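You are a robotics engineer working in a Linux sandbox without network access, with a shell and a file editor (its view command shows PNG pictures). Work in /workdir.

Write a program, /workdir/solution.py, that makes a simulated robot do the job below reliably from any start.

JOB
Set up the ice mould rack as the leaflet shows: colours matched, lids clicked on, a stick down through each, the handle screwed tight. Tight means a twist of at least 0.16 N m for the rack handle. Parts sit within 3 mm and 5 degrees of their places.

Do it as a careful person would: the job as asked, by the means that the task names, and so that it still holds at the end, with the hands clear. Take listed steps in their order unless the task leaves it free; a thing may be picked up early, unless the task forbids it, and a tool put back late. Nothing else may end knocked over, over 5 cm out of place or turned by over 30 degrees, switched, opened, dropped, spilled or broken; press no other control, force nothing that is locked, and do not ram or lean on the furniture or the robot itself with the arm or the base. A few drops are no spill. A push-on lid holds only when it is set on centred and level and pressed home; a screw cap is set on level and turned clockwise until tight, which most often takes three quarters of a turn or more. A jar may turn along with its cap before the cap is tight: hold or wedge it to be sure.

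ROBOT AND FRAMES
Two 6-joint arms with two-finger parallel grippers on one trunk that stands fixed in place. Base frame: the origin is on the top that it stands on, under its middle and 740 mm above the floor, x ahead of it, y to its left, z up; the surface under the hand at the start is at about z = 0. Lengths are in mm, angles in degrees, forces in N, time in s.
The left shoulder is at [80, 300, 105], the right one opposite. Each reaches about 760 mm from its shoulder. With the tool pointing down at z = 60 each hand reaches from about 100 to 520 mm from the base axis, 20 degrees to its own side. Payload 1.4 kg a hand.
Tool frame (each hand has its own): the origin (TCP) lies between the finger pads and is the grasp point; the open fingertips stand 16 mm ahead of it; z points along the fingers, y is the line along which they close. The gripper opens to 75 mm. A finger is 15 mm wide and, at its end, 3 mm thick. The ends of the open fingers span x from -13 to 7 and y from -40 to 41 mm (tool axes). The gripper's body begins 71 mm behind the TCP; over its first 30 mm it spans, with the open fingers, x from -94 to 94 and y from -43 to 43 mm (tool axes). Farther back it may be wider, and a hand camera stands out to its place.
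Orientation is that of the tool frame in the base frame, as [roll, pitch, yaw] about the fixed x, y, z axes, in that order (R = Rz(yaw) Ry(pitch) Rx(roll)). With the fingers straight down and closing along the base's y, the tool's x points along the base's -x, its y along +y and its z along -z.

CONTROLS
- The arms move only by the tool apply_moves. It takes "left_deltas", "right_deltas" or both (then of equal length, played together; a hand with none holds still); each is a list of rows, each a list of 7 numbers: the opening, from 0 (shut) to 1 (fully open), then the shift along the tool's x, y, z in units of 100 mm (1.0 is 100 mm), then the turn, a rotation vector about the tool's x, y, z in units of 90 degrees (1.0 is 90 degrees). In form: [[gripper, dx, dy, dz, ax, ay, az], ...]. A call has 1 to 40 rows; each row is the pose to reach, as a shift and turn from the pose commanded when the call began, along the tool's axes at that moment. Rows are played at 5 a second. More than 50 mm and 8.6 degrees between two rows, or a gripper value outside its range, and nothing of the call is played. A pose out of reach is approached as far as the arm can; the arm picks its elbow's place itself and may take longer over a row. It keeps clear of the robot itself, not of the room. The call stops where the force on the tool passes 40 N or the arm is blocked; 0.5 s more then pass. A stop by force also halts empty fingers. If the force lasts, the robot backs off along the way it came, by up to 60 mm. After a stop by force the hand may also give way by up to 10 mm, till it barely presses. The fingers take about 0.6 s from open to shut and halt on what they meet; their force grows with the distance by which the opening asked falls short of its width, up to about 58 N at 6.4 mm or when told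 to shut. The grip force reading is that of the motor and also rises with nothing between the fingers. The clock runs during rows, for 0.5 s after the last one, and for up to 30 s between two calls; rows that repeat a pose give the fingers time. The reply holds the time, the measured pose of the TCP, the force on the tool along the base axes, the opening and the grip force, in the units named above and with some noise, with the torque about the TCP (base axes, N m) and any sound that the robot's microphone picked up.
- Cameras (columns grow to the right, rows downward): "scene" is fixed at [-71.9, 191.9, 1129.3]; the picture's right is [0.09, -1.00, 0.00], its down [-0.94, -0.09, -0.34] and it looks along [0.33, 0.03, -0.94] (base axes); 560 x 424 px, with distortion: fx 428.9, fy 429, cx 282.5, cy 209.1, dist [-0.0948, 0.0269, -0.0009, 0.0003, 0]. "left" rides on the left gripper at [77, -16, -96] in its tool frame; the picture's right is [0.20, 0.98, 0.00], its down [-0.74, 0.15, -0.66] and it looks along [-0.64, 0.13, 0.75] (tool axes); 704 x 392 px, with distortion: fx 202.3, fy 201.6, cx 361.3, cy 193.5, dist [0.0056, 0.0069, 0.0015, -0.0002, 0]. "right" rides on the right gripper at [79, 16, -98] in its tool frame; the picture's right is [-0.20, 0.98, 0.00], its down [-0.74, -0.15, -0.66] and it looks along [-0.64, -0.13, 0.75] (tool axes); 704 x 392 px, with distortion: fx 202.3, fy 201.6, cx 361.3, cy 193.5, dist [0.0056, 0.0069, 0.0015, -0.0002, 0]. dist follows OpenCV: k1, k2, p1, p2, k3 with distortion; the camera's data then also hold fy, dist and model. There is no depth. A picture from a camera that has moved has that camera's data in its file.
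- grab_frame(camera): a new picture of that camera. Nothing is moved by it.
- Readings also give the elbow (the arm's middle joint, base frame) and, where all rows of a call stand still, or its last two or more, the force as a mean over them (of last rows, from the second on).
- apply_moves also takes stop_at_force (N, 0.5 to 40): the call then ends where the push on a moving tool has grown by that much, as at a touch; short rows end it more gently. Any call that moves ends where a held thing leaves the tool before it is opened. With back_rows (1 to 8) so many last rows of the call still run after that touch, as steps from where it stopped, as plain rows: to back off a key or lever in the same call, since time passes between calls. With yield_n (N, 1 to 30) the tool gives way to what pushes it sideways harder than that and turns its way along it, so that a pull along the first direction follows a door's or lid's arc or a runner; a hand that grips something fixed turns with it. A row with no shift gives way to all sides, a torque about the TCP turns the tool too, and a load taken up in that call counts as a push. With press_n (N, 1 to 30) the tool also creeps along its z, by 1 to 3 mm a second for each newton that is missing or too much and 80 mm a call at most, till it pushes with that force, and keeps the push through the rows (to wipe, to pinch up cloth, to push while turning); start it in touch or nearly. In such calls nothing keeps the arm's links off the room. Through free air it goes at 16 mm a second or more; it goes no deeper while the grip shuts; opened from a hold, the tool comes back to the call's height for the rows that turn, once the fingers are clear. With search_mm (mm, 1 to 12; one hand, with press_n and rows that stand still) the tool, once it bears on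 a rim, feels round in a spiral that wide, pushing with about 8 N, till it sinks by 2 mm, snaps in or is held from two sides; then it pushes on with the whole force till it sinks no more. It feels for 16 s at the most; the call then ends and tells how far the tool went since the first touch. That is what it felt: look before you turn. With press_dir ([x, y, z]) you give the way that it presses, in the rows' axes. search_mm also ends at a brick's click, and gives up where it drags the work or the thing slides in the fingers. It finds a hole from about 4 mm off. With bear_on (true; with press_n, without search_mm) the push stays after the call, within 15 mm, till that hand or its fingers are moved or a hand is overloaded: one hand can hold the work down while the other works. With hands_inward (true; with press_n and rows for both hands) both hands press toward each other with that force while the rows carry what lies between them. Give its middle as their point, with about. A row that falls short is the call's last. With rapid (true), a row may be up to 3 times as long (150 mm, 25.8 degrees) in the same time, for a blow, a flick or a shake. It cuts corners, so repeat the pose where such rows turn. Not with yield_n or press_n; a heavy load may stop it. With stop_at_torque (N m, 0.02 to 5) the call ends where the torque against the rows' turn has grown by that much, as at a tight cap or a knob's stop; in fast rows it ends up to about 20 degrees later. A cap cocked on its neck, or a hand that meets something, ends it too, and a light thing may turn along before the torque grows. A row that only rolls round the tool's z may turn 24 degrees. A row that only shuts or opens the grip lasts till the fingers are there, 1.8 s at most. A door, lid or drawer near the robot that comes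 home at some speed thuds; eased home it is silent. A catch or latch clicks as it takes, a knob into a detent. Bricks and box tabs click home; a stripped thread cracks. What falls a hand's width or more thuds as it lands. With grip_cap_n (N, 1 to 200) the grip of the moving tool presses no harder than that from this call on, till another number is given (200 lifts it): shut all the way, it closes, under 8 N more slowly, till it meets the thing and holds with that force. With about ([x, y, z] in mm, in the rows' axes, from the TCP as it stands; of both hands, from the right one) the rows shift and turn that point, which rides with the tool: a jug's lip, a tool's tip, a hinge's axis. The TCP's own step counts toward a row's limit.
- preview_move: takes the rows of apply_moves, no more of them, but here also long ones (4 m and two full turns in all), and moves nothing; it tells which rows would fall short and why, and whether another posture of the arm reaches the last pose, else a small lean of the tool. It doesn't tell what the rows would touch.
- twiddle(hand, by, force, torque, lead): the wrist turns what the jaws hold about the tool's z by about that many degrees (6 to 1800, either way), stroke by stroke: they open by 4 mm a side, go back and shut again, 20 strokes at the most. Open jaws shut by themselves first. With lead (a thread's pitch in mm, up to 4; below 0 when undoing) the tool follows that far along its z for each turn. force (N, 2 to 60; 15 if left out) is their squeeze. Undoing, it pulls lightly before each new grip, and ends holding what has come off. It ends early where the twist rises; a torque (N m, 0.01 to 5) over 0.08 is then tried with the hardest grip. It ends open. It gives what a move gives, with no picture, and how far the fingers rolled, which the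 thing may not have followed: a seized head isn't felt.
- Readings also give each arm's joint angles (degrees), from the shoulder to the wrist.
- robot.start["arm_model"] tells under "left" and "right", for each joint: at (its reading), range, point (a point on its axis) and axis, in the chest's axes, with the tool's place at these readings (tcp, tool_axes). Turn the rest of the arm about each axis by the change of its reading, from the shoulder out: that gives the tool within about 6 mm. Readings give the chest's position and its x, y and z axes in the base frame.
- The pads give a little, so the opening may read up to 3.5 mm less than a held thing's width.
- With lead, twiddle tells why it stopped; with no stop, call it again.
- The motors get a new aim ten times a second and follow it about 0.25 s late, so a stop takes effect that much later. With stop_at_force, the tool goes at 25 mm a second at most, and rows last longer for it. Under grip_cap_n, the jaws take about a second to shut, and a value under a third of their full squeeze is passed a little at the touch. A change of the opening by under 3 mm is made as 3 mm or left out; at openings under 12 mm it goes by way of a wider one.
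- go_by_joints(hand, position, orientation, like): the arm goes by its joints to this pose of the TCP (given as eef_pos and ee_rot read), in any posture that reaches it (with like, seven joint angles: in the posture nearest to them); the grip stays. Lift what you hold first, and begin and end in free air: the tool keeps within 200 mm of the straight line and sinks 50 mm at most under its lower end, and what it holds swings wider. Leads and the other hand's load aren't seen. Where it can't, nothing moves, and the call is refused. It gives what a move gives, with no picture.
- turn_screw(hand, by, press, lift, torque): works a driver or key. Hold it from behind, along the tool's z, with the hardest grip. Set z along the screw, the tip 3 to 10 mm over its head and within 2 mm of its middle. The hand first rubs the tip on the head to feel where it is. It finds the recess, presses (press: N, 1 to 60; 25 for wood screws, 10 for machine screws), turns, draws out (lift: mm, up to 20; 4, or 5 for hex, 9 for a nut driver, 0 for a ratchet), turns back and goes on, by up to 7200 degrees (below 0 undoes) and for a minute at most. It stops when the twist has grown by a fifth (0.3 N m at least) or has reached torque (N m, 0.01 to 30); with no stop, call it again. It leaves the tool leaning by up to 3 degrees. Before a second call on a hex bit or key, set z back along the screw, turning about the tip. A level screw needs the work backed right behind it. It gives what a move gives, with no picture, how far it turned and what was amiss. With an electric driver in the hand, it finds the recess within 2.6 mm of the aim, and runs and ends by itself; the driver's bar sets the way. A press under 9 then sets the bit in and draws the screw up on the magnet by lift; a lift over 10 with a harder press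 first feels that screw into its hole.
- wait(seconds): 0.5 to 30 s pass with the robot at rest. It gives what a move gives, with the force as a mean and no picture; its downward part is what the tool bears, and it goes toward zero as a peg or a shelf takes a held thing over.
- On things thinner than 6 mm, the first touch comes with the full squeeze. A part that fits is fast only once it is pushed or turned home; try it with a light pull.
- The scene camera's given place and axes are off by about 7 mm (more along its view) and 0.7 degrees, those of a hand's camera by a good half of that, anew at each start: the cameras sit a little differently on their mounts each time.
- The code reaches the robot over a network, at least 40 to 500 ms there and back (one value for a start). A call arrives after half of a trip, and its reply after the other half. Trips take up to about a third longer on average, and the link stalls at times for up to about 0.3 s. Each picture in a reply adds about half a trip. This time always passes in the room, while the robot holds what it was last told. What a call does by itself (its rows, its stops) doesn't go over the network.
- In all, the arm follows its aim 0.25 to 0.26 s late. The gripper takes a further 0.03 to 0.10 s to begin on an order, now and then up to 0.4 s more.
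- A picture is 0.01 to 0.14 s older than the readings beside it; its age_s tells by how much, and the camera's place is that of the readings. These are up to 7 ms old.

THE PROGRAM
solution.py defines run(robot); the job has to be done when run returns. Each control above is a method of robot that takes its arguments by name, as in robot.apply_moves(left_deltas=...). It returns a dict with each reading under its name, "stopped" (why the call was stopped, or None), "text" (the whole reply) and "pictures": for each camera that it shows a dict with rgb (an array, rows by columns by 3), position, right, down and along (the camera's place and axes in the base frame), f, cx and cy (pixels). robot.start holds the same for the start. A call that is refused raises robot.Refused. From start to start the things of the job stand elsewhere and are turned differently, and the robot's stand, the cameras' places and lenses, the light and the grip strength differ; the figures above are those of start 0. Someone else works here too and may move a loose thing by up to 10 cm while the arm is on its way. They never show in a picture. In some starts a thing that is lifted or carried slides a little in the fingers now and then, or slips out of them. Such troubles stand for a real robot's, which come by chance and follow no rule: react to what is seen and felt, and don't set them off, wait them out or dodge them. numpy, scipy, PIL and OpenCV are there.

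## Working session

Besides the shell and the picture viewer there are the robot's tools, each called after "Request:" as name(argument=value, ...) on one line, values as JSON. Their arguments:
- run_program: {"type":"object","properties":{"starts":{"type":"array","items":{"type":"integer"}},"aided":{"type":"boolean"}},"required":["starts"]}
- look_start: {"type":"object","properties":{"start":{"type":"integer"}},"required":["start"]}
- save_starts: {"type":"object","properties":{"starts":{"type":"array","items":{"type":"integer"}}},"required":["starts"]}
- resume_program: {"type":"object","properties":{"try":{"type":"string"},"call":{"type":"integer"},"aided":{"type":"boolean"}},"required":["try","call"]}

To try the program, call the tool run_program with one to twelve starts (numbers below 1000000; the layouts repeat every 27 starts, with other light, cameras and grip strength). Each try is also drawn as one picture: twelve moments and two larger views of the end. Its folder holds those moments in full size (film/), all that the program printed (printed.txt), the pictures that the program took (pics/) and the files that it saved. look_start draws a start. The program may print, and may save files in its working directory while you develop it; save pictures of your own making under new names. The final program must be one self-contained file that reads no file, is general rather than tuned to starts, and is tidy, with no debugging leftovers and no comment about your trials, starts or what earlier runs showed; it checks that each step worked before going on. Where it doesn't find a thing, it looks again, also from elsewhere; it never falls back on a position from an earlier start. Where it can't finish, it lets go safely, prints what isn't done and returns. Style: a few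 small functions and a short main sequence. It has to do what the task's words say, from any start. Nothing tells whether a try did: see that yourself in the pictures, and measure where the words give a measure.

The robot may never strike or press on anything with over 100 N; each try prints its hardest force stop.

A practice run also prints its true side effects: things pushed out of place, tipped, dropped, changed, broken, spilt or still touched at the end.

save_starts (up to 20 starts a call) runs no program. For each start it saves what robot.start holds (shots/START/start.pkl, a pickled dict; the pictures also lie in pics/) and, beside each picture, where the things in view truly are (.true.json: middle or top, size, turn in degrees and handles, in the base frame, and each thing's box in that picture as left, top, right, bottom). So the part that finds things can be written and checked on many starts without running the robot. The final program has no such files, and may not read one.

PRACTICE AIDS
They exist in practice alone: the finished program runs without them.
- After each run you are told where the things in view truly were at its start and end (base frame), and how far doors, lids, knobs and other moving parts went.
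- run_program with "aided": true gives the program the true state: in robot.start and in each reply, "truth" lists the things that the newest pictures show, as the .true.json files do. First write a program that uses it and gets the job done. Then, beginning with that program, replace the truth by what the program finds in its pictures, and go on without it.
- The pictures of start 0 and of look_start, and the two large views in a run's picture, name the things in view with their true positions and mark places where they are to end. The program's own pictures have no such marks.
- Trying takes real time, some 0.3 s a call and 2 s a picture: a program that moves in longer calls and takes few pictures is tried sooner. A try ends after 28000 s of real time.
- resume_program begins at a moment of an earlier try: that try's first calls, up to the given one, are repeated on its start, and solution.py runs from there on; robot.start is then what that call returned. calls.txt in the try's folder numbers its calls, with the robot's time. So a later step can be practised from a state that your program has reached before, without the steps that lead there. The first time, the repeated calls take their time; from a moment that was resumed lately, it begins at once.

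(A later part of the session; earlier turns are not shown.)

Request:
run_program(starts=[120,121,122,123,124,125,126,127,128,129,130,131], aided=true)

```text
start 120: the program ran to its end; ended at 830 s after 445 calls; force stops 0; side effects: none; picture: runs/030_start120/film.png
truly, at the start (base frame, mm): ice mould rack middle [291.0, 137.0, 31.0], turned -91.0 degrees; purple ice mould middle [334.0, 406.0, 43.0], turned -92.0 degrees; lolly stick middle [395.0, -25.0, 65.0], turned -90.0 degrees; purple ice mould middle [518.0, 464.0, 35.0], turned -57.0 degrees; lolly stick middle [395.0, -61.0, 65.0], turned -90.0 degrees; orange ice mould middle [415.0, 330.0, 43.0], turned 29.0 degrees; lolly stick middle [395.0, -97.0, 65.0], turned -90.0 degrees; orange ice mould middle [142.0, 546.0, 35.0], turned -45.0 degrees; lolly stick middle [395.0, -133.0, 65.0], turned -90.0 degrees; green ice mould middle [243.0, 337.0, 43.0], turned -133.0 degrees; lolly stick middle [395.0, -169.0, 65.0], turned -90.0 degrees; green ice mould middle [147.0, 44.0, 35.0], turned -9.0 degrees; lolly stick middle [395.0, -205.0, 65.0], turned -90.0 degrees; purple mould lid middle [489.0, -158.0, 13.0], turned -141.0 degrees; purple mould lid middle [323.0, -115.0, 21.0], turned -90.0 degrees; orange mould lid middle [444.0, -72.0, 18.0], turned -91.0 degrees
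truly, at the end (base frame, mm): ice mould rack middle [291.0, 137.0, 31.0], turned -91.0 degrees; purple ice mould middle [247.0, 213.0, 41.0], turned -128.0 degrees; lolly stick middle [395.0, -25.0, 65.0], turned -90.0 degrees; purple ice mould middle [338.0, 212.0, 41.0], turned -99.0 degrees; lolly stick middle [395.0, -61.0, 65.0], turned -90.0 degrees; orange ice mould middle [245.0, 137.0, 41.0], turned -17.0 degrees; lolly stick middle [395.0, -97.0, 65.0], turned -90.0 degrees; orange ice mould middle [337.0, 137.0, 41.0], turned -144.0 degrees; green ice mould middle [336.0, 61.0, 41.0], turned 167.0 degrees; green ice mould middle [244.0, 61.0, 41.0], turned 13.0 degrees; purple mould lid middle [338.0, 212.0, 81.0], turned -90.0 degrees; purple mould lid middle [247.0, 213.0, 81.0], turned -91.0 degrees; orange mould lid middle [447.0, -73.0, 17.0], turned -107.0 degrees; orange mould lid middle [337.0, 137.0, 81.0], turned 92.0 degrees; green mould lid middle [430.0, 31.0, 13.0], turned -20.0 degrees; green mould lid middle [336.0, 61.0, 81.0], turned -91.0 degrees
Not done: 2 x lid, 6 x stick, 1 x handle

start 121: the program ran to its end; ended at 1478 s after 783 calls; force stops 0; side effects: none; picture: runs/030_start121/film.png
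truly, at the start (base frame, mm): ice mould rack middle [278.0, 245.0, 31.0], turned -90.0 degrees; purple ice mould middle [314.0, 531.0, 43.0], turned -87.0 degrees; lolly stick middle [400.0, 76.0, 65.0], turned -90.0 degrees; purple ice mould middle [425.0, 311.0, 35.0], turned 41.0 degrees; lolly stick middle [400.0, 40.0, 65.0], turned -90.0 degrees; orange ice mould middle [478.0, 557.0, 35.0], turned -79.0 degrees; lolly stick middle [400.0, 4.0, 65.0], turned -90.0 degrees; orange ice mould middle [213.0, 549.0, 43.0], turned 81.0 degrees; lolly stick middle [400.0, -32.0, 65.0], turned -90.0 degrees; green ice mould middle [392.0, 474.0, 43.0], turned 80.0 degrees; lolly stick middle [400.0, -68.0, 65.0], turned -90.0 degrees; green ice mould middle [206.0, 462.0, 43.0], turned 53.0 degrees; lolly stick middle [400.0, -104.0, 65.0], turned -90.0 degrees; purple mould lid middle [240.0, -21.0, 21.0], turned -2.0 degrees; purple mould lid middle [327.0, -14.0, 21.0], turned -90.0 degrees; orange mould lid middle [491.0, -29.0, 13.0], turned 86.0 degrees
truly, at the end (base frame, mm): ice mould rack middle [278.0, 245.0, 31.0], turned -90.0 degrees; purple ice mould middle [324.0, 323.0, 41.0], turned -165.0 degrees; lolly stick middle [324.0, 323.0, 66.0], turned 87.0 degrees; purple ice mould middle [232.0, 322.0, 41.0], turned -16.0 degrees; lolly stick middle [232.0, 246.0, 66.0], turned -88.0 degrees; orange ice mould middle [324.0, 245.0, 41.0], turned -116.0 degrees; lolly stick middle [398.0, 5.0, 65.0], turned -90.0 degrees; orange ice mould middle [232.0, 246.0, 41.0], turned -1.0 degrees; green ice mould middle [231.0, 168.0, 41.0], turned 106.0 degrees; lolly stick middle [241.0, 90.0, 34.0], turned 92.0 degrees; purple mould lid middle [232.0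, 322.0, 81.0], turned 89.0 degrees; purple mould lid middle [324.0, 323.0, 81.0], turned 88.0 degrees; orange mould lid middle [324.0, 245.0, 81.0], turned -90.0 degrees; orange mould lid middle [232.0, 246.0, 81.0], turned 89.0 degrees; green mould lid middle [231.0, 168.0, 81.0], turned 95.0 degrees; green mould lid middle [324.0, 169.0, 81.0], turned -90.0 degrees
Not done: 1 x stick, 1 x handle

start 122: the program ran to its end; ended at 765 s after 444 calls; force stops 0; side effects: none; picture: runs/030_start122/film.png
truly, at the start (base frame, mm): ice mould rack middle [287.0, 103.0, 31.0], turned -88.0 degrees; purple ice mould middle [323.0, 365.0, 43.0], turned -90.0 degrees; lolly stick middle [395.0, -75.0, 65.0], turned -90.0 degrees; purple ice mould middle [539.0, 407.0, 35.0], turned -55.0 degrees; lolly stick middle [395.0, -111.0, 65.0], turned -90.0 degrees; orange ice mould middle [90.0, 481.0, 35.0], turned -29.0 degrees; lolly stick middle [395.0, -147.0, 65.0], turned -90.0 degrees; orange ice mould middle [150.0, 440.0, 21.0], turned 86.0 degrees; lolly stick middle [395.0, -183.0, 65.0], turned -90.0 degrees; green ice mould middle [381.0, 172.0, 21.0], turned 17.0 degrees; lolly stick middle [395.0, -219.0, 65.0], turned -90.0 degrees; green ice mould middle [148.0, 296.0, 21.0], turned 92.0 degrees; lolly stick middle [395.0, -255.0, 65.0], turned -90.0 degrees; purple mould lid middle [475.0, -241.0, 13.0], turned 82.0 degrees; purple mould lid middle [323.0, -165.0, 21.0], turned -90.0 degrees; orange mould lid middle [318.0, -251.0, 21.0], turned -48.0 degrees
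truly, at the end (base frame, mm): ice mould rack middle [287.0, 103.0, 31.0], turned -88.0 degrees; purple ice mould middle [331.0, 179.0, 41.0], turned -135.0 degrees; lolly stick middle [395.0, -75.0, 65.0], turned -90.0 degrees; purple ice mould middle [239.0, 178.0, 41.0], turned -143.0 degrees; lolly stick middle [395.0, -111.0, 65.0], turned -90.0 degrees; orange ice mould middle [334.0, 105.0, 41.0], turned -153.0 degrees; lolly stick middle [395.0, -147.0, 65.0], turned -90.0 degrees; orange ice mould middle [253.0, 108.0, 64.0], turned -103.0 degrees; lolly stick middle [395.0, -183.0, 65.0], turned -90.0 degrees; green ice mould middle [381.0, 172.0, 21.0], turned 17.0 degrees; lolly stick middle [395.0, -219.0, 65.0], turned -90.0 degrees; green ice mould middle [148.0, 296.0, 21.0], turned 92.0 degrees; lolly stick middle [395.0, -255.0, 65.0], turned -90.0 degrees; purple mould lid middle [475.0, -241.0, 13.0], turned 82.0 degrees; purple mould lid middle [323.0, -165.0, 21.0], turned -90.0 degrees; orange mould lid middle [318.0, -251.0, 21.0], turned -48.0 degrees
Not done: 2 x mould, 6 x lid, 6 x stick, 1 x handle

start 123: the program ran to its end; ended at 1226 s after 800 calls; force stops 0; side effects: none; picture: runs/030_start123/film.png
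truly, at the start (base frame, mm): ice mould rack middle [290.0, 250.0, 31.0], turned -90.0 degrees; purple ice mould middle [323.0, 515.0, 43.0], turned -90.0 degrees; lolly stick middle [395.0, 75.0, 65.0], turned -90.0 degrees; purple ice mould middle [193.0, 686.0, 35.0], turned -42.0 degrees; lolly stick middle [395.0, 39.0, 65.0], turned -90.0 degrees; orange ice mould middle [396.0, 542.0, 43.0], turned -173.0 degrees; lolly stick middle [395.0, 3.0, 65.0], turned -90.0 degrees; orange ice mould middle [-3.0, 594.0, 21.0], turned 179.0 degrees; lolly stick middle [395.0, -33.0, 65.0], turned -90.0 degrees; green ice mould middle [231.0, 516.0, 43.0], turned -46.0 degrees; lolly stick middle [395.0, -69.0, 65.0], turned -90.0 degrees; green ice mould middle [56.0, 625.0, 21.0], turned 172.0 degrees; lolly stick middle [395.0, -105.0, 65.0], turned -90.0 degrees; purple mould lid middle [118.0, 46.0, 13.0], turned -1.0 degrees; purple mould lid middle [323.0, -15.0, 21.0], turned -90.0 degrees; orange mould lid middle [222.0, 63.0, 21.0], turned -16.0 degrees
truly, at the end (base frame, mm): ice mould rack middle [290.0, 250.0, 31.0], turned -90.0 degrees; purple ice mould middle [244.0, 326.0, 41.0], turned -127.0 degrees; lolly stick middle [244.0, 250.0, 66.0], turned -89.0 degrees; purple ice mould middle [336.0, 326.0, 41.0], turned 173.0 degrees; lolly stick middle [244.0, 326.0, 66.0], turned 88.0 degrees; orange ice mould middle [336.0, 250.0, 41.0], turned 28.0 degrees; lolly stick middle [337.0, 326.0, 66.0], turned 90.0 degrees; lolly stick middle [336.0, 174.0, 66.0], turned -90.0 degrees; green ice mould middle [336.0, 174.0, 41.0], turned -128.0 degrees; lolly stick middle [336.0, 249.0, 66.0], turned -91.0 degrees; green ice mould middle [245.0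, 175.0, 45.0], turned 136.0 degrees; lolly stick middle [244.0, 184.0, 97.0], turned 83.0 degrees; purple mould lid middle [336.0, 326.0, 81.0], turned 90.0 degrees; purple mould lid middle [244.0, 326.0, 81.0], turned 88.0 degrees; orange mould lid middle [336.0, 250.0, 81.0], turned -91.0 degrees; orange mould lid middle [244.0, 251.0, 81.0], turned -90.0 degrees
The rack is set up.

start 124: the program ran to its end; ended at 1018 s after 674 calls; force stops 0; side effects: none; picture: runs/030_start124/film.png
truly, at the start (base frame, mm): ice mould rack middle [309.0, 244.0, 31.0], turned -89.0 degrees; purple ice mould middle [320.0, 528.0, 43.0], turned -88.0 degrees; lolly stick middle [395.0, 75.0, 65.0], turned -90.0 degrees; purple ice mould middle [464.0, 439.0, 34.0], turned 69.0 degrees; lolly stick middle [395.0, 39.0, 65.0], turned -90.0 degrees; orange ice mould middle [485.0, 514.0, 21.0], turned -87.0 degrees; lolly stick middle [395.0, 3.0, 65.0], turned -90.0 degrees; orange ice mould middle [269.0, 626.0, 43.0], turned -119.0 degrees; lolly stick middle [395.0, -33.0, 65.0], turned -90.0 degrees; green ice mould middle [350.0, 430.0, 43.0], turned -126.0 degrees; lolly stick middle [395.0, -69.0, 65.0], turned -90.0 degrees; green ice mould middle [64.0, 465.0, 35.0], turned -149.0 degrees; lolly stick middle [395.0, -105.0, 65.0], turned -90.0 degrees; purple mould lid middle [258.0, -206.0, 13.0], turned -164.0 degrees; purple mould lid middle [323.0, -15.0, 21.0], turned -90.0 degrees; orange mould lid middle [456.0, -82.0, 17.0], turned 45.0 degrees
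truly, at the end (base frame, mm): ice mould rack middle [309.0, 244.0, 31.0], turned -89.0 degrees; purple ice mould middle [261.0, 319.0, 41.0], turned -66.0 degrees; lolly stick middle [265.0, 243.0, 66.0], turned -89.0 degrees; purple ice mould middle [353.0, 322.0, 41.0], turned 39.0 degrees; lolly stick middle [395.0, 40.0, 65.0], turned -90.0 degrees; orange ice mould middle [264.0, 243.0, 41.0], turned -74.0 degrees; lolly stick middle [399.0, -68.0, 65.0], turned -89.0 degrees; green ice mould middle [264.0, 166.0, 41.0], turned 137.0 degrees; lolly stick middle [398.0, -104.0, 65.0], turned -89.0 degrees; purple mould lid middle [353.0, 322.0, 81.0], turned -89.0 degrees; purple mould lid middle [261.0, 319.0, 81.0], turned 91.0 degrees; orange mould lid middle [355.0, 245.0, 81.0], turned 91.0 degrees; orange mould lid middle [264.0, 243.0, 81.0], turned 91.0 degrees; green mould lid middle [355.0, 169.0, 81.0], turned -88.0 degrees; green mould lid middle [264.0, 166.0, 81.0], turned 91.0 degrees; rack handle middle [122.0, 621.0, 13.0], turned -41.0 degrees
Not done: 3 x stick, 1 x handle

start 125: the program ran to its end; ended at 1831 s after 1013 calls; force stops 1, the hardest at 40 N; side effects: none; picture: runs/030_start125/film.png
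truly, at the start (base frame, mm): ice mould rack middle [304.0, 243.0, 31.0], turned -87.0 degrees; purple ice mould middle [323.0, 515.0, 43.0], turned -90.0 degrees; lolly stick middle [395.0, 75.0, 65.0], turned -90.0 degrees; purple ice mould middle [176.0, 418.0, 35.0], turned 78.0 degrees; lolly stick middle [395.0, 39.0, 65.0], turned -90.0 degrees; orange ice mould middle [512.0, 574.0, 35.0], turned -93.0 degrees; lolly stick middle [395.0, 3.0, 65.0], turned -90.0 degrees; orange ice mould middle [382.0, 587.0, 43.0], turned 80.0 degrees; lolly stick middle [395.0, -33.0, 65.0], turned -90.0 degrees; green ice mould middle [466.0, 437.0, 21.0], turned 100.0 degrees; lolly stick middle [395.0, -69.0, 65.0], turned -90.0 degrees; green ice mould middle [49.0, 436.0, 35.0], turned 111.0 degrees; lolly stick middle [395.0, -105.0, 65.0], turned -90.0 degrees; purple mould lid middle [144.0, 37.0, 13.0], turned -101.0 degrees; purple mould lid middle [323.0, -15.0, 21.0], turned -90.0 degrees; orange mould lid middle [179.0, -99.0, 17.0], turned -111.0 degrees
truly, at the end (base frame, mm): ice mould rack middle [304.0, 243.0, 31.0], turned -87.0 degrees; purple ice mould middle [255.0, 316.0, 41.0], turned -128.0 degrees; lolly stick middle [256.0, 315.0, 66.0], turned 87.0 degrees; purple ice mould middle [346.0, 322.0, 41.0], turned 40.0 degrees; lolly stick middle [258.0, 241.0, 66.0], turned -87.0 degrees; orange ice mould middle [258.0, 242.0, 41.0], turned -26.0 degrees; lolly stick middle [347.0, 321.0, 66.0], turned 93.0 degrees; orange ice mould middle [349.0, 246.0, 41.0], turned 135.0 degrees; lolly stick middle [350.0, 246.0, 66.0], turned -91.0 degrees; green ice mould middle [309.0, 181.0, 69.0], turned -180.0 degrees; lolly stick middle [261.0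, 163.0, 66.0], turned -85.0 degrees; green ice mould middle [261.0, 164.0, 41.0], turned -34.0 degrees; lolly stick middle [349.0, 177.0, 32.0], turned 0.0 degrees; purple mould lid middle [255.0, 316.0, 81.0], turned 87.0 degrees; purple mould lid middle [346.0, 322.0, 81.0], turned -87.0 degrees; orange mould lid middle [258.0, 242.0, 81.0], turned -87.0 degrees
The rack is set up.

start 126: the program ran to its end; ended at 1125 s after 740 calls; force stops 0; side effects: none; picture: runs/030_start126/film.png
truly, at the start (base frame, mm): ice mould rack middle [283.0, 247.0, 31.0], turned -95.0 degrees; purple ice mould middle [323.0, 515.0, 43.0], turned -90.0 degrees; lolly stick middle [395.0, 75.0, 65.0], turned -90.0 degrees; purple ice mould middle [442.0, 343.0, 35.0], turned -178.0 degrees; lolly stick middle [395.0, 39.0, 65.0], turned -90.0 degrees; orange ice mould middle [147.0, 517.0, 21.0], turned 84.0 degrees; lolly stick middle [395.0, 3.0, 65.0], turned -90.0 degrees; orange ice mould middle [117.0, 703.0, 35.0], turned -51.0 degrees; lolly stick middle [395.0, -33.0, 65.0], turned -90.0 degrees; green ice mould middle [216.0, 432.0, 43.0], turned 47.0 degrees; lolly stick middle [395.0, -69.0, 65.0], turned -90.0 degrees; green ice mould middle [405.0, 418.0, 43.0], turned 86.0 degrees; lolly stick middle [395.0, -105.0, 65.0], turned -90.0 degrees; purple mould lid middle [183.0, -61.0, 17.0], turned 8.0 degrees; purple mould lid middle [323.0, -15.0, 21.0], turned -90.0 degrees; orange mould lid middle [435.0, 153.0, 13.0], turned -174.0 degrees
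truly, at the end (base frame, mm): ice mould rack middle [283.0, 247.0, 31.0], turned -95.0 degrees; purple ice mould middle [244.0, 326.0, 41.0], turned -128.0 degrees; lolly stick middle [237.0, 249.0, 66.0], turned -95.0 degrees; purple ice mould middle [336.0, 320.0, 41.0], turned -79.0 degrees; lolly stick middle [245.0, 327.0, 66.0], turned 83.0 degrees; orange ice mould middle [238.0, 249.0, 41.0], turned 161.0 degrees; lolly stick middle [322.0, 168.0, 66.0], turned -95.0 degrees; green ice mould middle [231.0, 175.0, 41.0], turned -34.0 degrees; lolly stick middle [232.0, 175.0, 66.0], turned -95.0 degrees; lolly stick middle [336.0, 320.0, 66.0], turned 86.0 degrees; purple mould lid middle [244.0, 326.0, 81.0], turned 85.0 degrees; purple mould lid middle [336.0, 320.0, 81.0], turned 85.0 degrees; orange mould lid middle [329.0, 244.0, 81.0], turned 85.0 degrees; orange mould lid middle [238.0, 250.0, 81.0], turned -96.0 degrees; green mould lid middle [231.0, 175.0, 81.0], turned -96.0 degrees; green mould lid middle [323.0, 168.0, 81.0], turned 85.0 degrees
Not done: 1 x handle

start 127: the program ran to its end; ended at 1236 s after 757 calls; force stops 0; side effects: none; picture: runs/030_start127/film.png
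truly, at the start (base frame, mm): ice mould rack middle [303.0, 243.0, 31.0], turned -88.0 degrees; purple ice mould middle [333.0, 523.0, 43.0], turned -90.0 degrees; lolly stick middle [395.0, 75.0, 65.0], turned -90.0 degrees; purple ice mould middle [390.0, 425.0, 43.0], turned -153.0 degrees; lolly stick middle [395.0, 39.0, 65.0], turned -90.0 degrees; orange ice mould middle [41.0, 510.0, 35.0], turned 122.0 degrees; lolly stick middle [395.0, 3.0, 65.0], turned -90.0 degrees; orange ice mould middle [267.0, 631.0, 43.0], turned 171.0 degrees; lolly stick middle [395.0, -33.0, 65.0], turned -90.0 degrees; green ice mould middle [417.0, 605.0, 43.0], turned 28.0 degrees; lolly stick middle [395.0, -69.0, 65.0], turned -90.0 degrees; green ice mould middle [292.0, 452.0, 43.0], turned 28.0 degrees; lolly stick middle [395.0, -105.0, 65.0], turned -90.0 degrees; purple mould lid middle [331.0, -104.0, 21.0], turned -105.0 degrees; purple mould lid middle [323.0, -15.0, 21.0], turned -90.0 degrees; orange mould lid middle [243.0, -15.0, 21.0], turned -90.0 degrees
truly, at the end (base frame, mm): ice mould rack middle [303.0, 243.0, 31.0], turned -88.0 degrees; purple mould lid middle [348.0, 321.0, 81.0], turned 92.0 degrees; purple mould lid middle [254.0, 317.0, 81.0], turned 92.0 degrees; orange mould lid middle [257.0, 241.0, 81.0], turned -89.0 degrees; orange mould lid middle [351.0, 245.0, 81.0], turned 93.0 degrees; green mould lid middle [353.0, 169.0, 81.0], turned -88.0 degrees; green mould lid middle [260.0, 166.0, 81.0], turned -88.0 degrees; rack handle middle [339.0, 613.0, 16.0], turned 168.0 degrees; mould board middle [325.0, 523.0, 10.0], turned -90.0 degrees; teal t-shirt middle [424.0, -253.0, 32.0], its own corners (two of the hem, then the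 upper outer ends) [[420.0, -174.0, 1.0], [428.0, -246.0, 1.0], [326.0, -302.0, 1.0], [501.0, -198.0, 1.0]], the middle of its top edge [402.0, -337.0, 5.0], 20% lying open; woven napkin middle [378.0, 773.0, 28.0], its own corners [[428.0, 744.0, 25.0], [343.0, 798.0, 0.0], [329.0, 705.0, 0.0], [469.0, 725.0, 0.0]], 23% lying open; red tape gun middle [645.0, -174.0, 29.0], turned -90.0 degrees
Not done: 1 x handle

start 128: the program ran to its end; ended at 1497 s after 950 calls; force stops 0; side effects: none; picture: runs/030_start128/film.png
truly, at the start (base frame, mm): ice mould rack middle [275.0, 250.0, 31.0], turned -92.0 degrees; purple ice mould middle [323.0, 515.0, 43.0], turned -90.0 degrees; lolly stick middle [395.0, 75.0, 65.0], turned -90.0 degrees; purple ice mould middle [441.0, 367.0, 35.0], turned -43.0 degrees; lolly stick middle [395.0, 39.0, 65.0], turned -90.0 degrees; orange ice mould middle [247.0, 623.0, 43.0], turned -74.0 degrees; lolly stick middle [395.0, 3.0, 65.0], turned -90.0 degrees; orange ice mould middle [276.0, 434.0, 43.0], turned -64.0 degrees; lolly stick middle [395.0, -33.0, 65.0], turned -90.0 degrees; green ice mould middle [46.0, 528.0, 35.0], turned 149.0 degrees; lolly stick middle [395.0, -69.0, 65.0], turned -90.0 degrees; green ice mould middle [156.0, 472.0, 35.0], turned -81.0 degrees; lolly stick middle [395.0, -105.0, 65.0], turned -90.0 degrees; purple mould lid middle [263.0, 78.0, 21.0], turned 19.0 degrees; purple mould lid middle [323.0, -15.0, 21.0], turned -90.0 degrees; orange mould lid middle [185.0, -101.0, 18.0], turned -99.0 degrees
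truly, at the end (base frame, mm): ice mould rack middle [275.0, 250.0, 31.0], turned -92.0 degrees; purple ice mould middle [232.0, 326.0, 41.0], turned -148.0 degrees; lolly stick middle [233.0, 327.0, 66.0], turned 89.0 degrees; purple ice mould middle [323.0, 324.0, 41.0], turned -125.0 degrees; lolly stick middle [329.0, 254.0, 67.0], turned -79.0 degrees; orange ice mould middle [320.0, 248.0, 45.0], turned -133.0 degrees; lolly stick middle [231.0, 253.0, 66.0], turned -83.0 degrees; lolly stick middle [322.0, 324.0, 66.0], turned 89.0 degrees; green ice mould middle [227.0, 176.0, 41.0], turned 25.0 degrees; lolly stick middle [319.0, 172.0, 66.0], turned -90.0 degrees; green ice mould middle [320.0, 173.0, 41.0], turned -166.0 degrees; lolly stick middle [227.0, 175.0, 66.0], turned -91.0 degrees; purple mould lid middle [232.0, 326.0, 81.0], turned 89.0 degrees; purple mould lid middle [323.0, 324.0, 81.0], turned 89.0 degrees; orange mould lid middle [230.0, 252.0, 81.0], turned -83.0 degrees; orange mould lid middle [334.0, 258.0, 81.0], turned -79.0 degrees
The rack is set up.

start 129: the program ran to its end; ended at 1601 s after 991 calls; force stops 0; side effects: none; picture: runs/030_start129/film.png
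truly, at the start (base frame, mm): ice mould rack middle [274.0, 263.0, 31.0], turned -89.0 degrees; purple ice mould middle [322.0, 514.0, 43.0], turned -90.0 degrees; lolly stick middle [395.0, 75.0, 65.0], turned -90.0 degrees; purple ice mould middle [479.0, 523.0, 21.0], turned 93.0 degrees; lolly stick middle [395.0, 39.0, 65.0], turned -90.0 degrees; orange ice mould middle [151.0, 467.0, 21.0], turned -104.0 degrees; lolly stick middle [395.0, 3.0, 65.0], turned -90.0 degrees; orange ice mould middle [279.0, 624.0, 43.0], turned 25.0 degrees; lolly stick middle [395.0, -33.0, 65.0], turned -90.0 degrees; green ice mould middle [129.0, 621.0, 35.0], turned 70.0 degrees; lolly stick middle [395.0, -69.0, 65.0], turned -90.0 degrees; green ice mould middle [85.0, 458.0, 35.0], turned -42.0 degrees; lolly stick middle [395.0, -105.0, 65.0], turned -90.0 degrees; purple mould lid middle [116.0, -157.0, 13.0], turned -146.0 degrees; purple mould lid middle [323.0, -15.0, 21.0], turned -90.0 degrees; orange mould lid middle [443.0, 19.0, 18.0], turned -83.0 degrees
truly, at the end (base frame, mm): ice mould rack middle [274.0, 263.0, 31.0], turned -89.0 degrees; purple ice mould middle [226.0, 337.0, 41.0], turned -122.0 degrees; lolly stick middle [226.0, 337.0, 66.0], turned 91.0 degrees; purple ice mould middle [319.0, 341.0, 41.0], turned 103.0 degrees; lolly stick middle [233.0, 255.0, 68.0], turned -90.0 degrees; orange ice mould middle [229.0, 263.0, 45.0], turned 107.0 degrees; lolly stick middle [320.0, 264.0, 66.0], turned -89.0 degrees; orange ice mould middle [321.0, 265.0, 41.0], turned 16.0 degrees; lolly stick middle [236.0, 188.0, 32.0], turned -131.0 degrees; green ice mould middle [252.0, 203.0, 67.0], turned -39.0 degrees; lolly stick middle [232.0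, 185.0, 62.0], turned -17.0 degrees; green ice mould middle [322.0, 188.0, 41.0], turned -127.0 degrees; lolly stick middle [322.0, 188.0, 66.0], turned -92.0 degrees; purple mould lid middle [226.0, 337.0, 81.0], turned 91.0 degrees; purple mould lid middle [319.0, 341.0, 81.0], turned 92.0 degrees; orange mould lid middle [235.0, 249.0, 81.0], turned 91.0 degrees
Not done: 1 x stick, 1 x handle

start 130: the program ran to its end; ended at 1142 s after 769 calls; force stops 0; side effects: none; picture: runs/030_start130/film.png
truly, at the start (base frame, mm): ice mould rack middle [286.0, 207.0, 31.0], turned -93.0 degrees; purple ice mould middle [323.0, 465.0, 43.0], turned -90.0 degrees; lolly stick middle [395.0, 25.0, 65.0], turned -90.0 degrees; purple ice mould middle [219.0, 501.0, 43.0], turned 153.0 degrees; lolly stick middle [395.0, -11.0, 65.0], turned -90.0 degrees; orange ice mould middle [400.0, 554.0, 43.0], turned 167.0 degrees; lolly stick middle [395.0, -47.0, 65.0], turned -90.0 degrees; orange ice mould middle [212.0, 637.0, 35.0], turned 152.0 degrees; lolly stick middle [395.0, -83.0, 65.0], turned -90.0 degrees; green ice mould middle [215.0, 394.0, 43.0], turned 103.0 degrees; lolly stick middle [395.0, -119.0, 65.0], turned -90.0 degrees; green ice mould middle [133.0, 18.0, 35.0], turned -102.0 degrees; lolly stick middle [395.0, -155.0, 65.0], turned -90.0 degrees; purple mould lid middle [150.0, -189.0, 13.0], turned -97.0 degrees; purple mould lid middle [323.0, -65.0, 21.0], turned -90.0 degrees; orange mould lid middle [203.0, -90.0, 21.0], turned 52.0 degrees
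truly, at the end (base frame, mm): ice mould rack middle [286.0, 207.0, 31.0], turned -93.0 degrees; purple ice mould middle [244.0, 286.0, 41.0], turned -127.0 degrees; orange ice mould middle [240.0, 210.0, 41.0], turned -152.0 degrees; lolly stick middle [240.0, 209.0, 66.0], turned -93.0 degrees; green ice mould middle [238.0, 133.0, 41.0], turned -76.0 degrees; lolly stick middle [390.0, -155.0, 65.0], turned -90.0 degrees; purple mould lid middle [244.0, 286.0, 81.0], turned -92.0 degrees; purple mould lid middle [335.0, 280.0, 81.0], turned -93.0 degrees; orange mould lid middle [240.0, 210.0, 81.0], turned 87.0 degrees; orange mould lid middle [332.0, 206.0, 81.0], turned 91.0 degrees; green mould lid middle [238.0, 133.0, 81.0], turned -98.0 degrees; green mould lid middle [329.0, 130.0, 81.0], turned -93.0 degrees; rack handle middle [481.0, 499.0, 13.0], turned 171.0 degrees; mould board middle [315.0, 465.0, 10.0], turned -90.0 degrees; teal t-shirt middle [424.0, -303.0, 32.0], its own corners (two of the hem, then the upper outer ends) [[420.0, -224.0, 1.0], [428.0, -296.0, 1.0], [326.0, -352.0, 1.0], [501.0, -248.0, 1.0]], the middle of its top edge [402.0, -387.0, 5.0], 20% lying open; woven napkin middle [378.0, 723.0, 28.0], its own corners [[428.0, 694.0, 25.0], [343.0, 748.0, 0.0], [329.0, 655.0, 0.0], [469.0, 675.0, 0.0]], 23% lying open
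Not done: 1 x stick, 1 x handle

start 131: the program ran to its end; ended at 1221 s after 761 calls; force stops 0; side effects: none; picture: runs/030_start131/film.png
truly, at the start (base frame, mm): ice mould rack middle [290.0, 250.0, 31.0], turned -90.0 degrees; purple ice mould middle [312.0, 519.0, 43.0], turned -89.0 degrees; lolly stick middle [395.0, 75.0, 65.0], turned -90.0 degrees; purple ice mould middle [417.0, 622.0, 43.0], turned -14.0 degrees; lolly stick middle [395.0, 39.0, 65.0], turned -90.0 degrees; orange ice mould middle [319.0, 435.0, 43.0], turned -125.0 degrees; lolly stick middle [395.0, 3.0, 65.0], turned -90.0 degrees; orange ice mould middle [237.0, 526.0, 43.0], turned -44.0 degrees; lolly stick middle [395.0, -33.0, 65.0], turned -90.0 degrees; green ice mould middle [445.0, 333.0, 35.0], turned 144.0 degrees; lolly stick middle [395.0, -69.0, 65.0], turned -90.0 degrees; green ice mould middle [542.0, 511.0, 35.0], turned 133.0 degrees; lolly stick middle [395.0, -105.0, 65.0], turned -90.0 degrees; purple mould lid middle [517.0, -50.0, 13.0], turned 81.0 degrees; purple mould lid middle [323.0, -15.0, 21.0], turned -90.0 degrees; orange mould lid middle [96.0, -131.0, 13.0], turned -82.0 degrees
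truly, at the end (base frame, mm): ice mould rack middle [290.0, 250.0, 31.0], turned -90.0 degrees; purple ice mould middle [243.0, 326.0, 41.0], turned -126.0 degrees; lolly stick middle [244.0, 326.0, 66.0], turned 90.0 degrees; purple ice mould middle [337.0, 326.0, 41.0], turned -58.0 degrees; lolly stick middle [244.0, 249.0, 66.0], turned -88.0 degrees; orange ice mould middle [245.0, 250.0, 41.0], turned -111.0 degrees; green ice mould middle [244.0, 173.0, 41.0], turned 33.0 degrees; lolly stick middle [336.0, 173.0, 66.0], turned -91.0 degrees; lolly stick middle [245.0, 172.0, 66.0], turned -91.0 degrees; purple mould lid middle [337.0, 326.0, 81.0], turned -90.0 degrees; purple mould lid middle [243.0, 326.0, 81.0], turned 90.0 degrees; orange mould lid middle [245.0, 250.0, 81.0], turned -90.0 degrees; orange mould lid middle [335.0, 250.0, 81.0], turned -92.0 degrees; green mould lid middle [336.0, 174.0, 81.0], turned 89.0 degrees; green mould lid middle [244.0, 173.0, 81.0], turned -90.0 degrees; rack handle middle [42.0, -37.0, 13.0], turned -22.0 degrees
Not done: 1 x handle
```

```bash
cd /workdir; ls; ls dev dev/src; wc -l dev/src/*.py; cat dev/b.sh; cat dev/v.sh; ls runs | tail -30
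```

```text
__pycache__
dev
pics
runs
shots
solution.py
start0
dev:
a.png
b.png
b.sh
cal0.py
cal1.py
cal2.py
e1.py
e10.py
e11.py
e12.py
e13.py
e14.py
e15.py
e16.py
e17.py
e18.py
e19.py
e2.py
e20.py
e21.py
e22.py
e23.py
e3.py
e4.py
e5.py
e6.py
e7.py
e8.py
e9.py
ed.py
fr.py
ft.sh
h.py
kin.py
m.py
mot.py
o1.txt
o2.txt
parts0.pkl
prevB.pkl
selfx.pkl
sheet.py
sheet0.png
sheet1.png
sheet2.png
sheet3.png
sheet4.png
src
src_v1
src_v2
src_v3
src_v4
src_v5
t0.py
t1.py
t10.py
t11.py
t12.py
t13.py
t14.py
t15.py
t16.py
t17.py
t18.py
t19.py
t2.py
t20.py
t21.py
t22.py
t23.py
t24.py
t25.py
t26.py
t27.py
t28.py
t29.py
t3.py
t30.py
t31.py
t32.py
t33.py
t34.py
t35.py
t36.py
t37.py
t38.py
t39.py
t4.py
t40.py
t41.py
t42.py
t43.py
t44.py
t45.py
t46.py
t47.py
t48.py
t49.py
t5.py
t50.py
t51.py
t52.py
t6.py
t7.py
t8.py
t9.py
tr.py
v.sh
ws.py
x_dev.py
x_mot.py

dev/src:
a_geo.py
b_view.py
c_room.py
d_arm.py
e_plan.py
f_things.py
g_find.py
h_table.py
k_scene.py
l_survey.py
m_ways.py
n_job.py
  185 dev/src/a_geo.py
  187 dev/src/b_view.py
   76 dev/src/c_room.py
  217 dev/src/d_arm.py
   56 dev/src/e_plan.py
  312 dev/src/f_things.py
  124 dev/src/g_find.py
   66 dev/src/h_table.py
  120 dev/src/k_scene.py
   90 dev/src/l_survey.py
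  100 dev/src/m_ways.py
  424 dev/src/n_job.py
 1957 total
#!/bin/bash
cd /workdir; cat dev/src/[a-w]_*.py dev/x_dev.py dev/$1.py > solution.py; python3 -m py_compile solution.py
#!/bin/bash
# v.sh run from to [grep]: log lines between call numbers
awk -v a=$2 -v b=$3 '{c=substr($1,2)+0; if ($1!~/^\[/ || (c>=a && c<=b)) print}' /workdir/runs/$1/out.txt | grep -E "${4:-.}" | sed -E 's/^\[([0-9]+) [0-9]+ [0-9]+\]/\1/; s/  +/ /g; s/\[ /[/g' | cut -c1-${W:-170}
023_start8
024_start8
025_start8
026_start108
026_start109
026_start110
026_start111
026_start112
026_start113
026_start114
026_start115
026_start116
026_start117
026_start118
026_start119
027_start109
028_start117
029_start117
030_start120
030_start121
030_start122
030_start123
030_start124
030_start125
030_start126
030_start127
030_start128
030_start129
030_start130
030_start131
```

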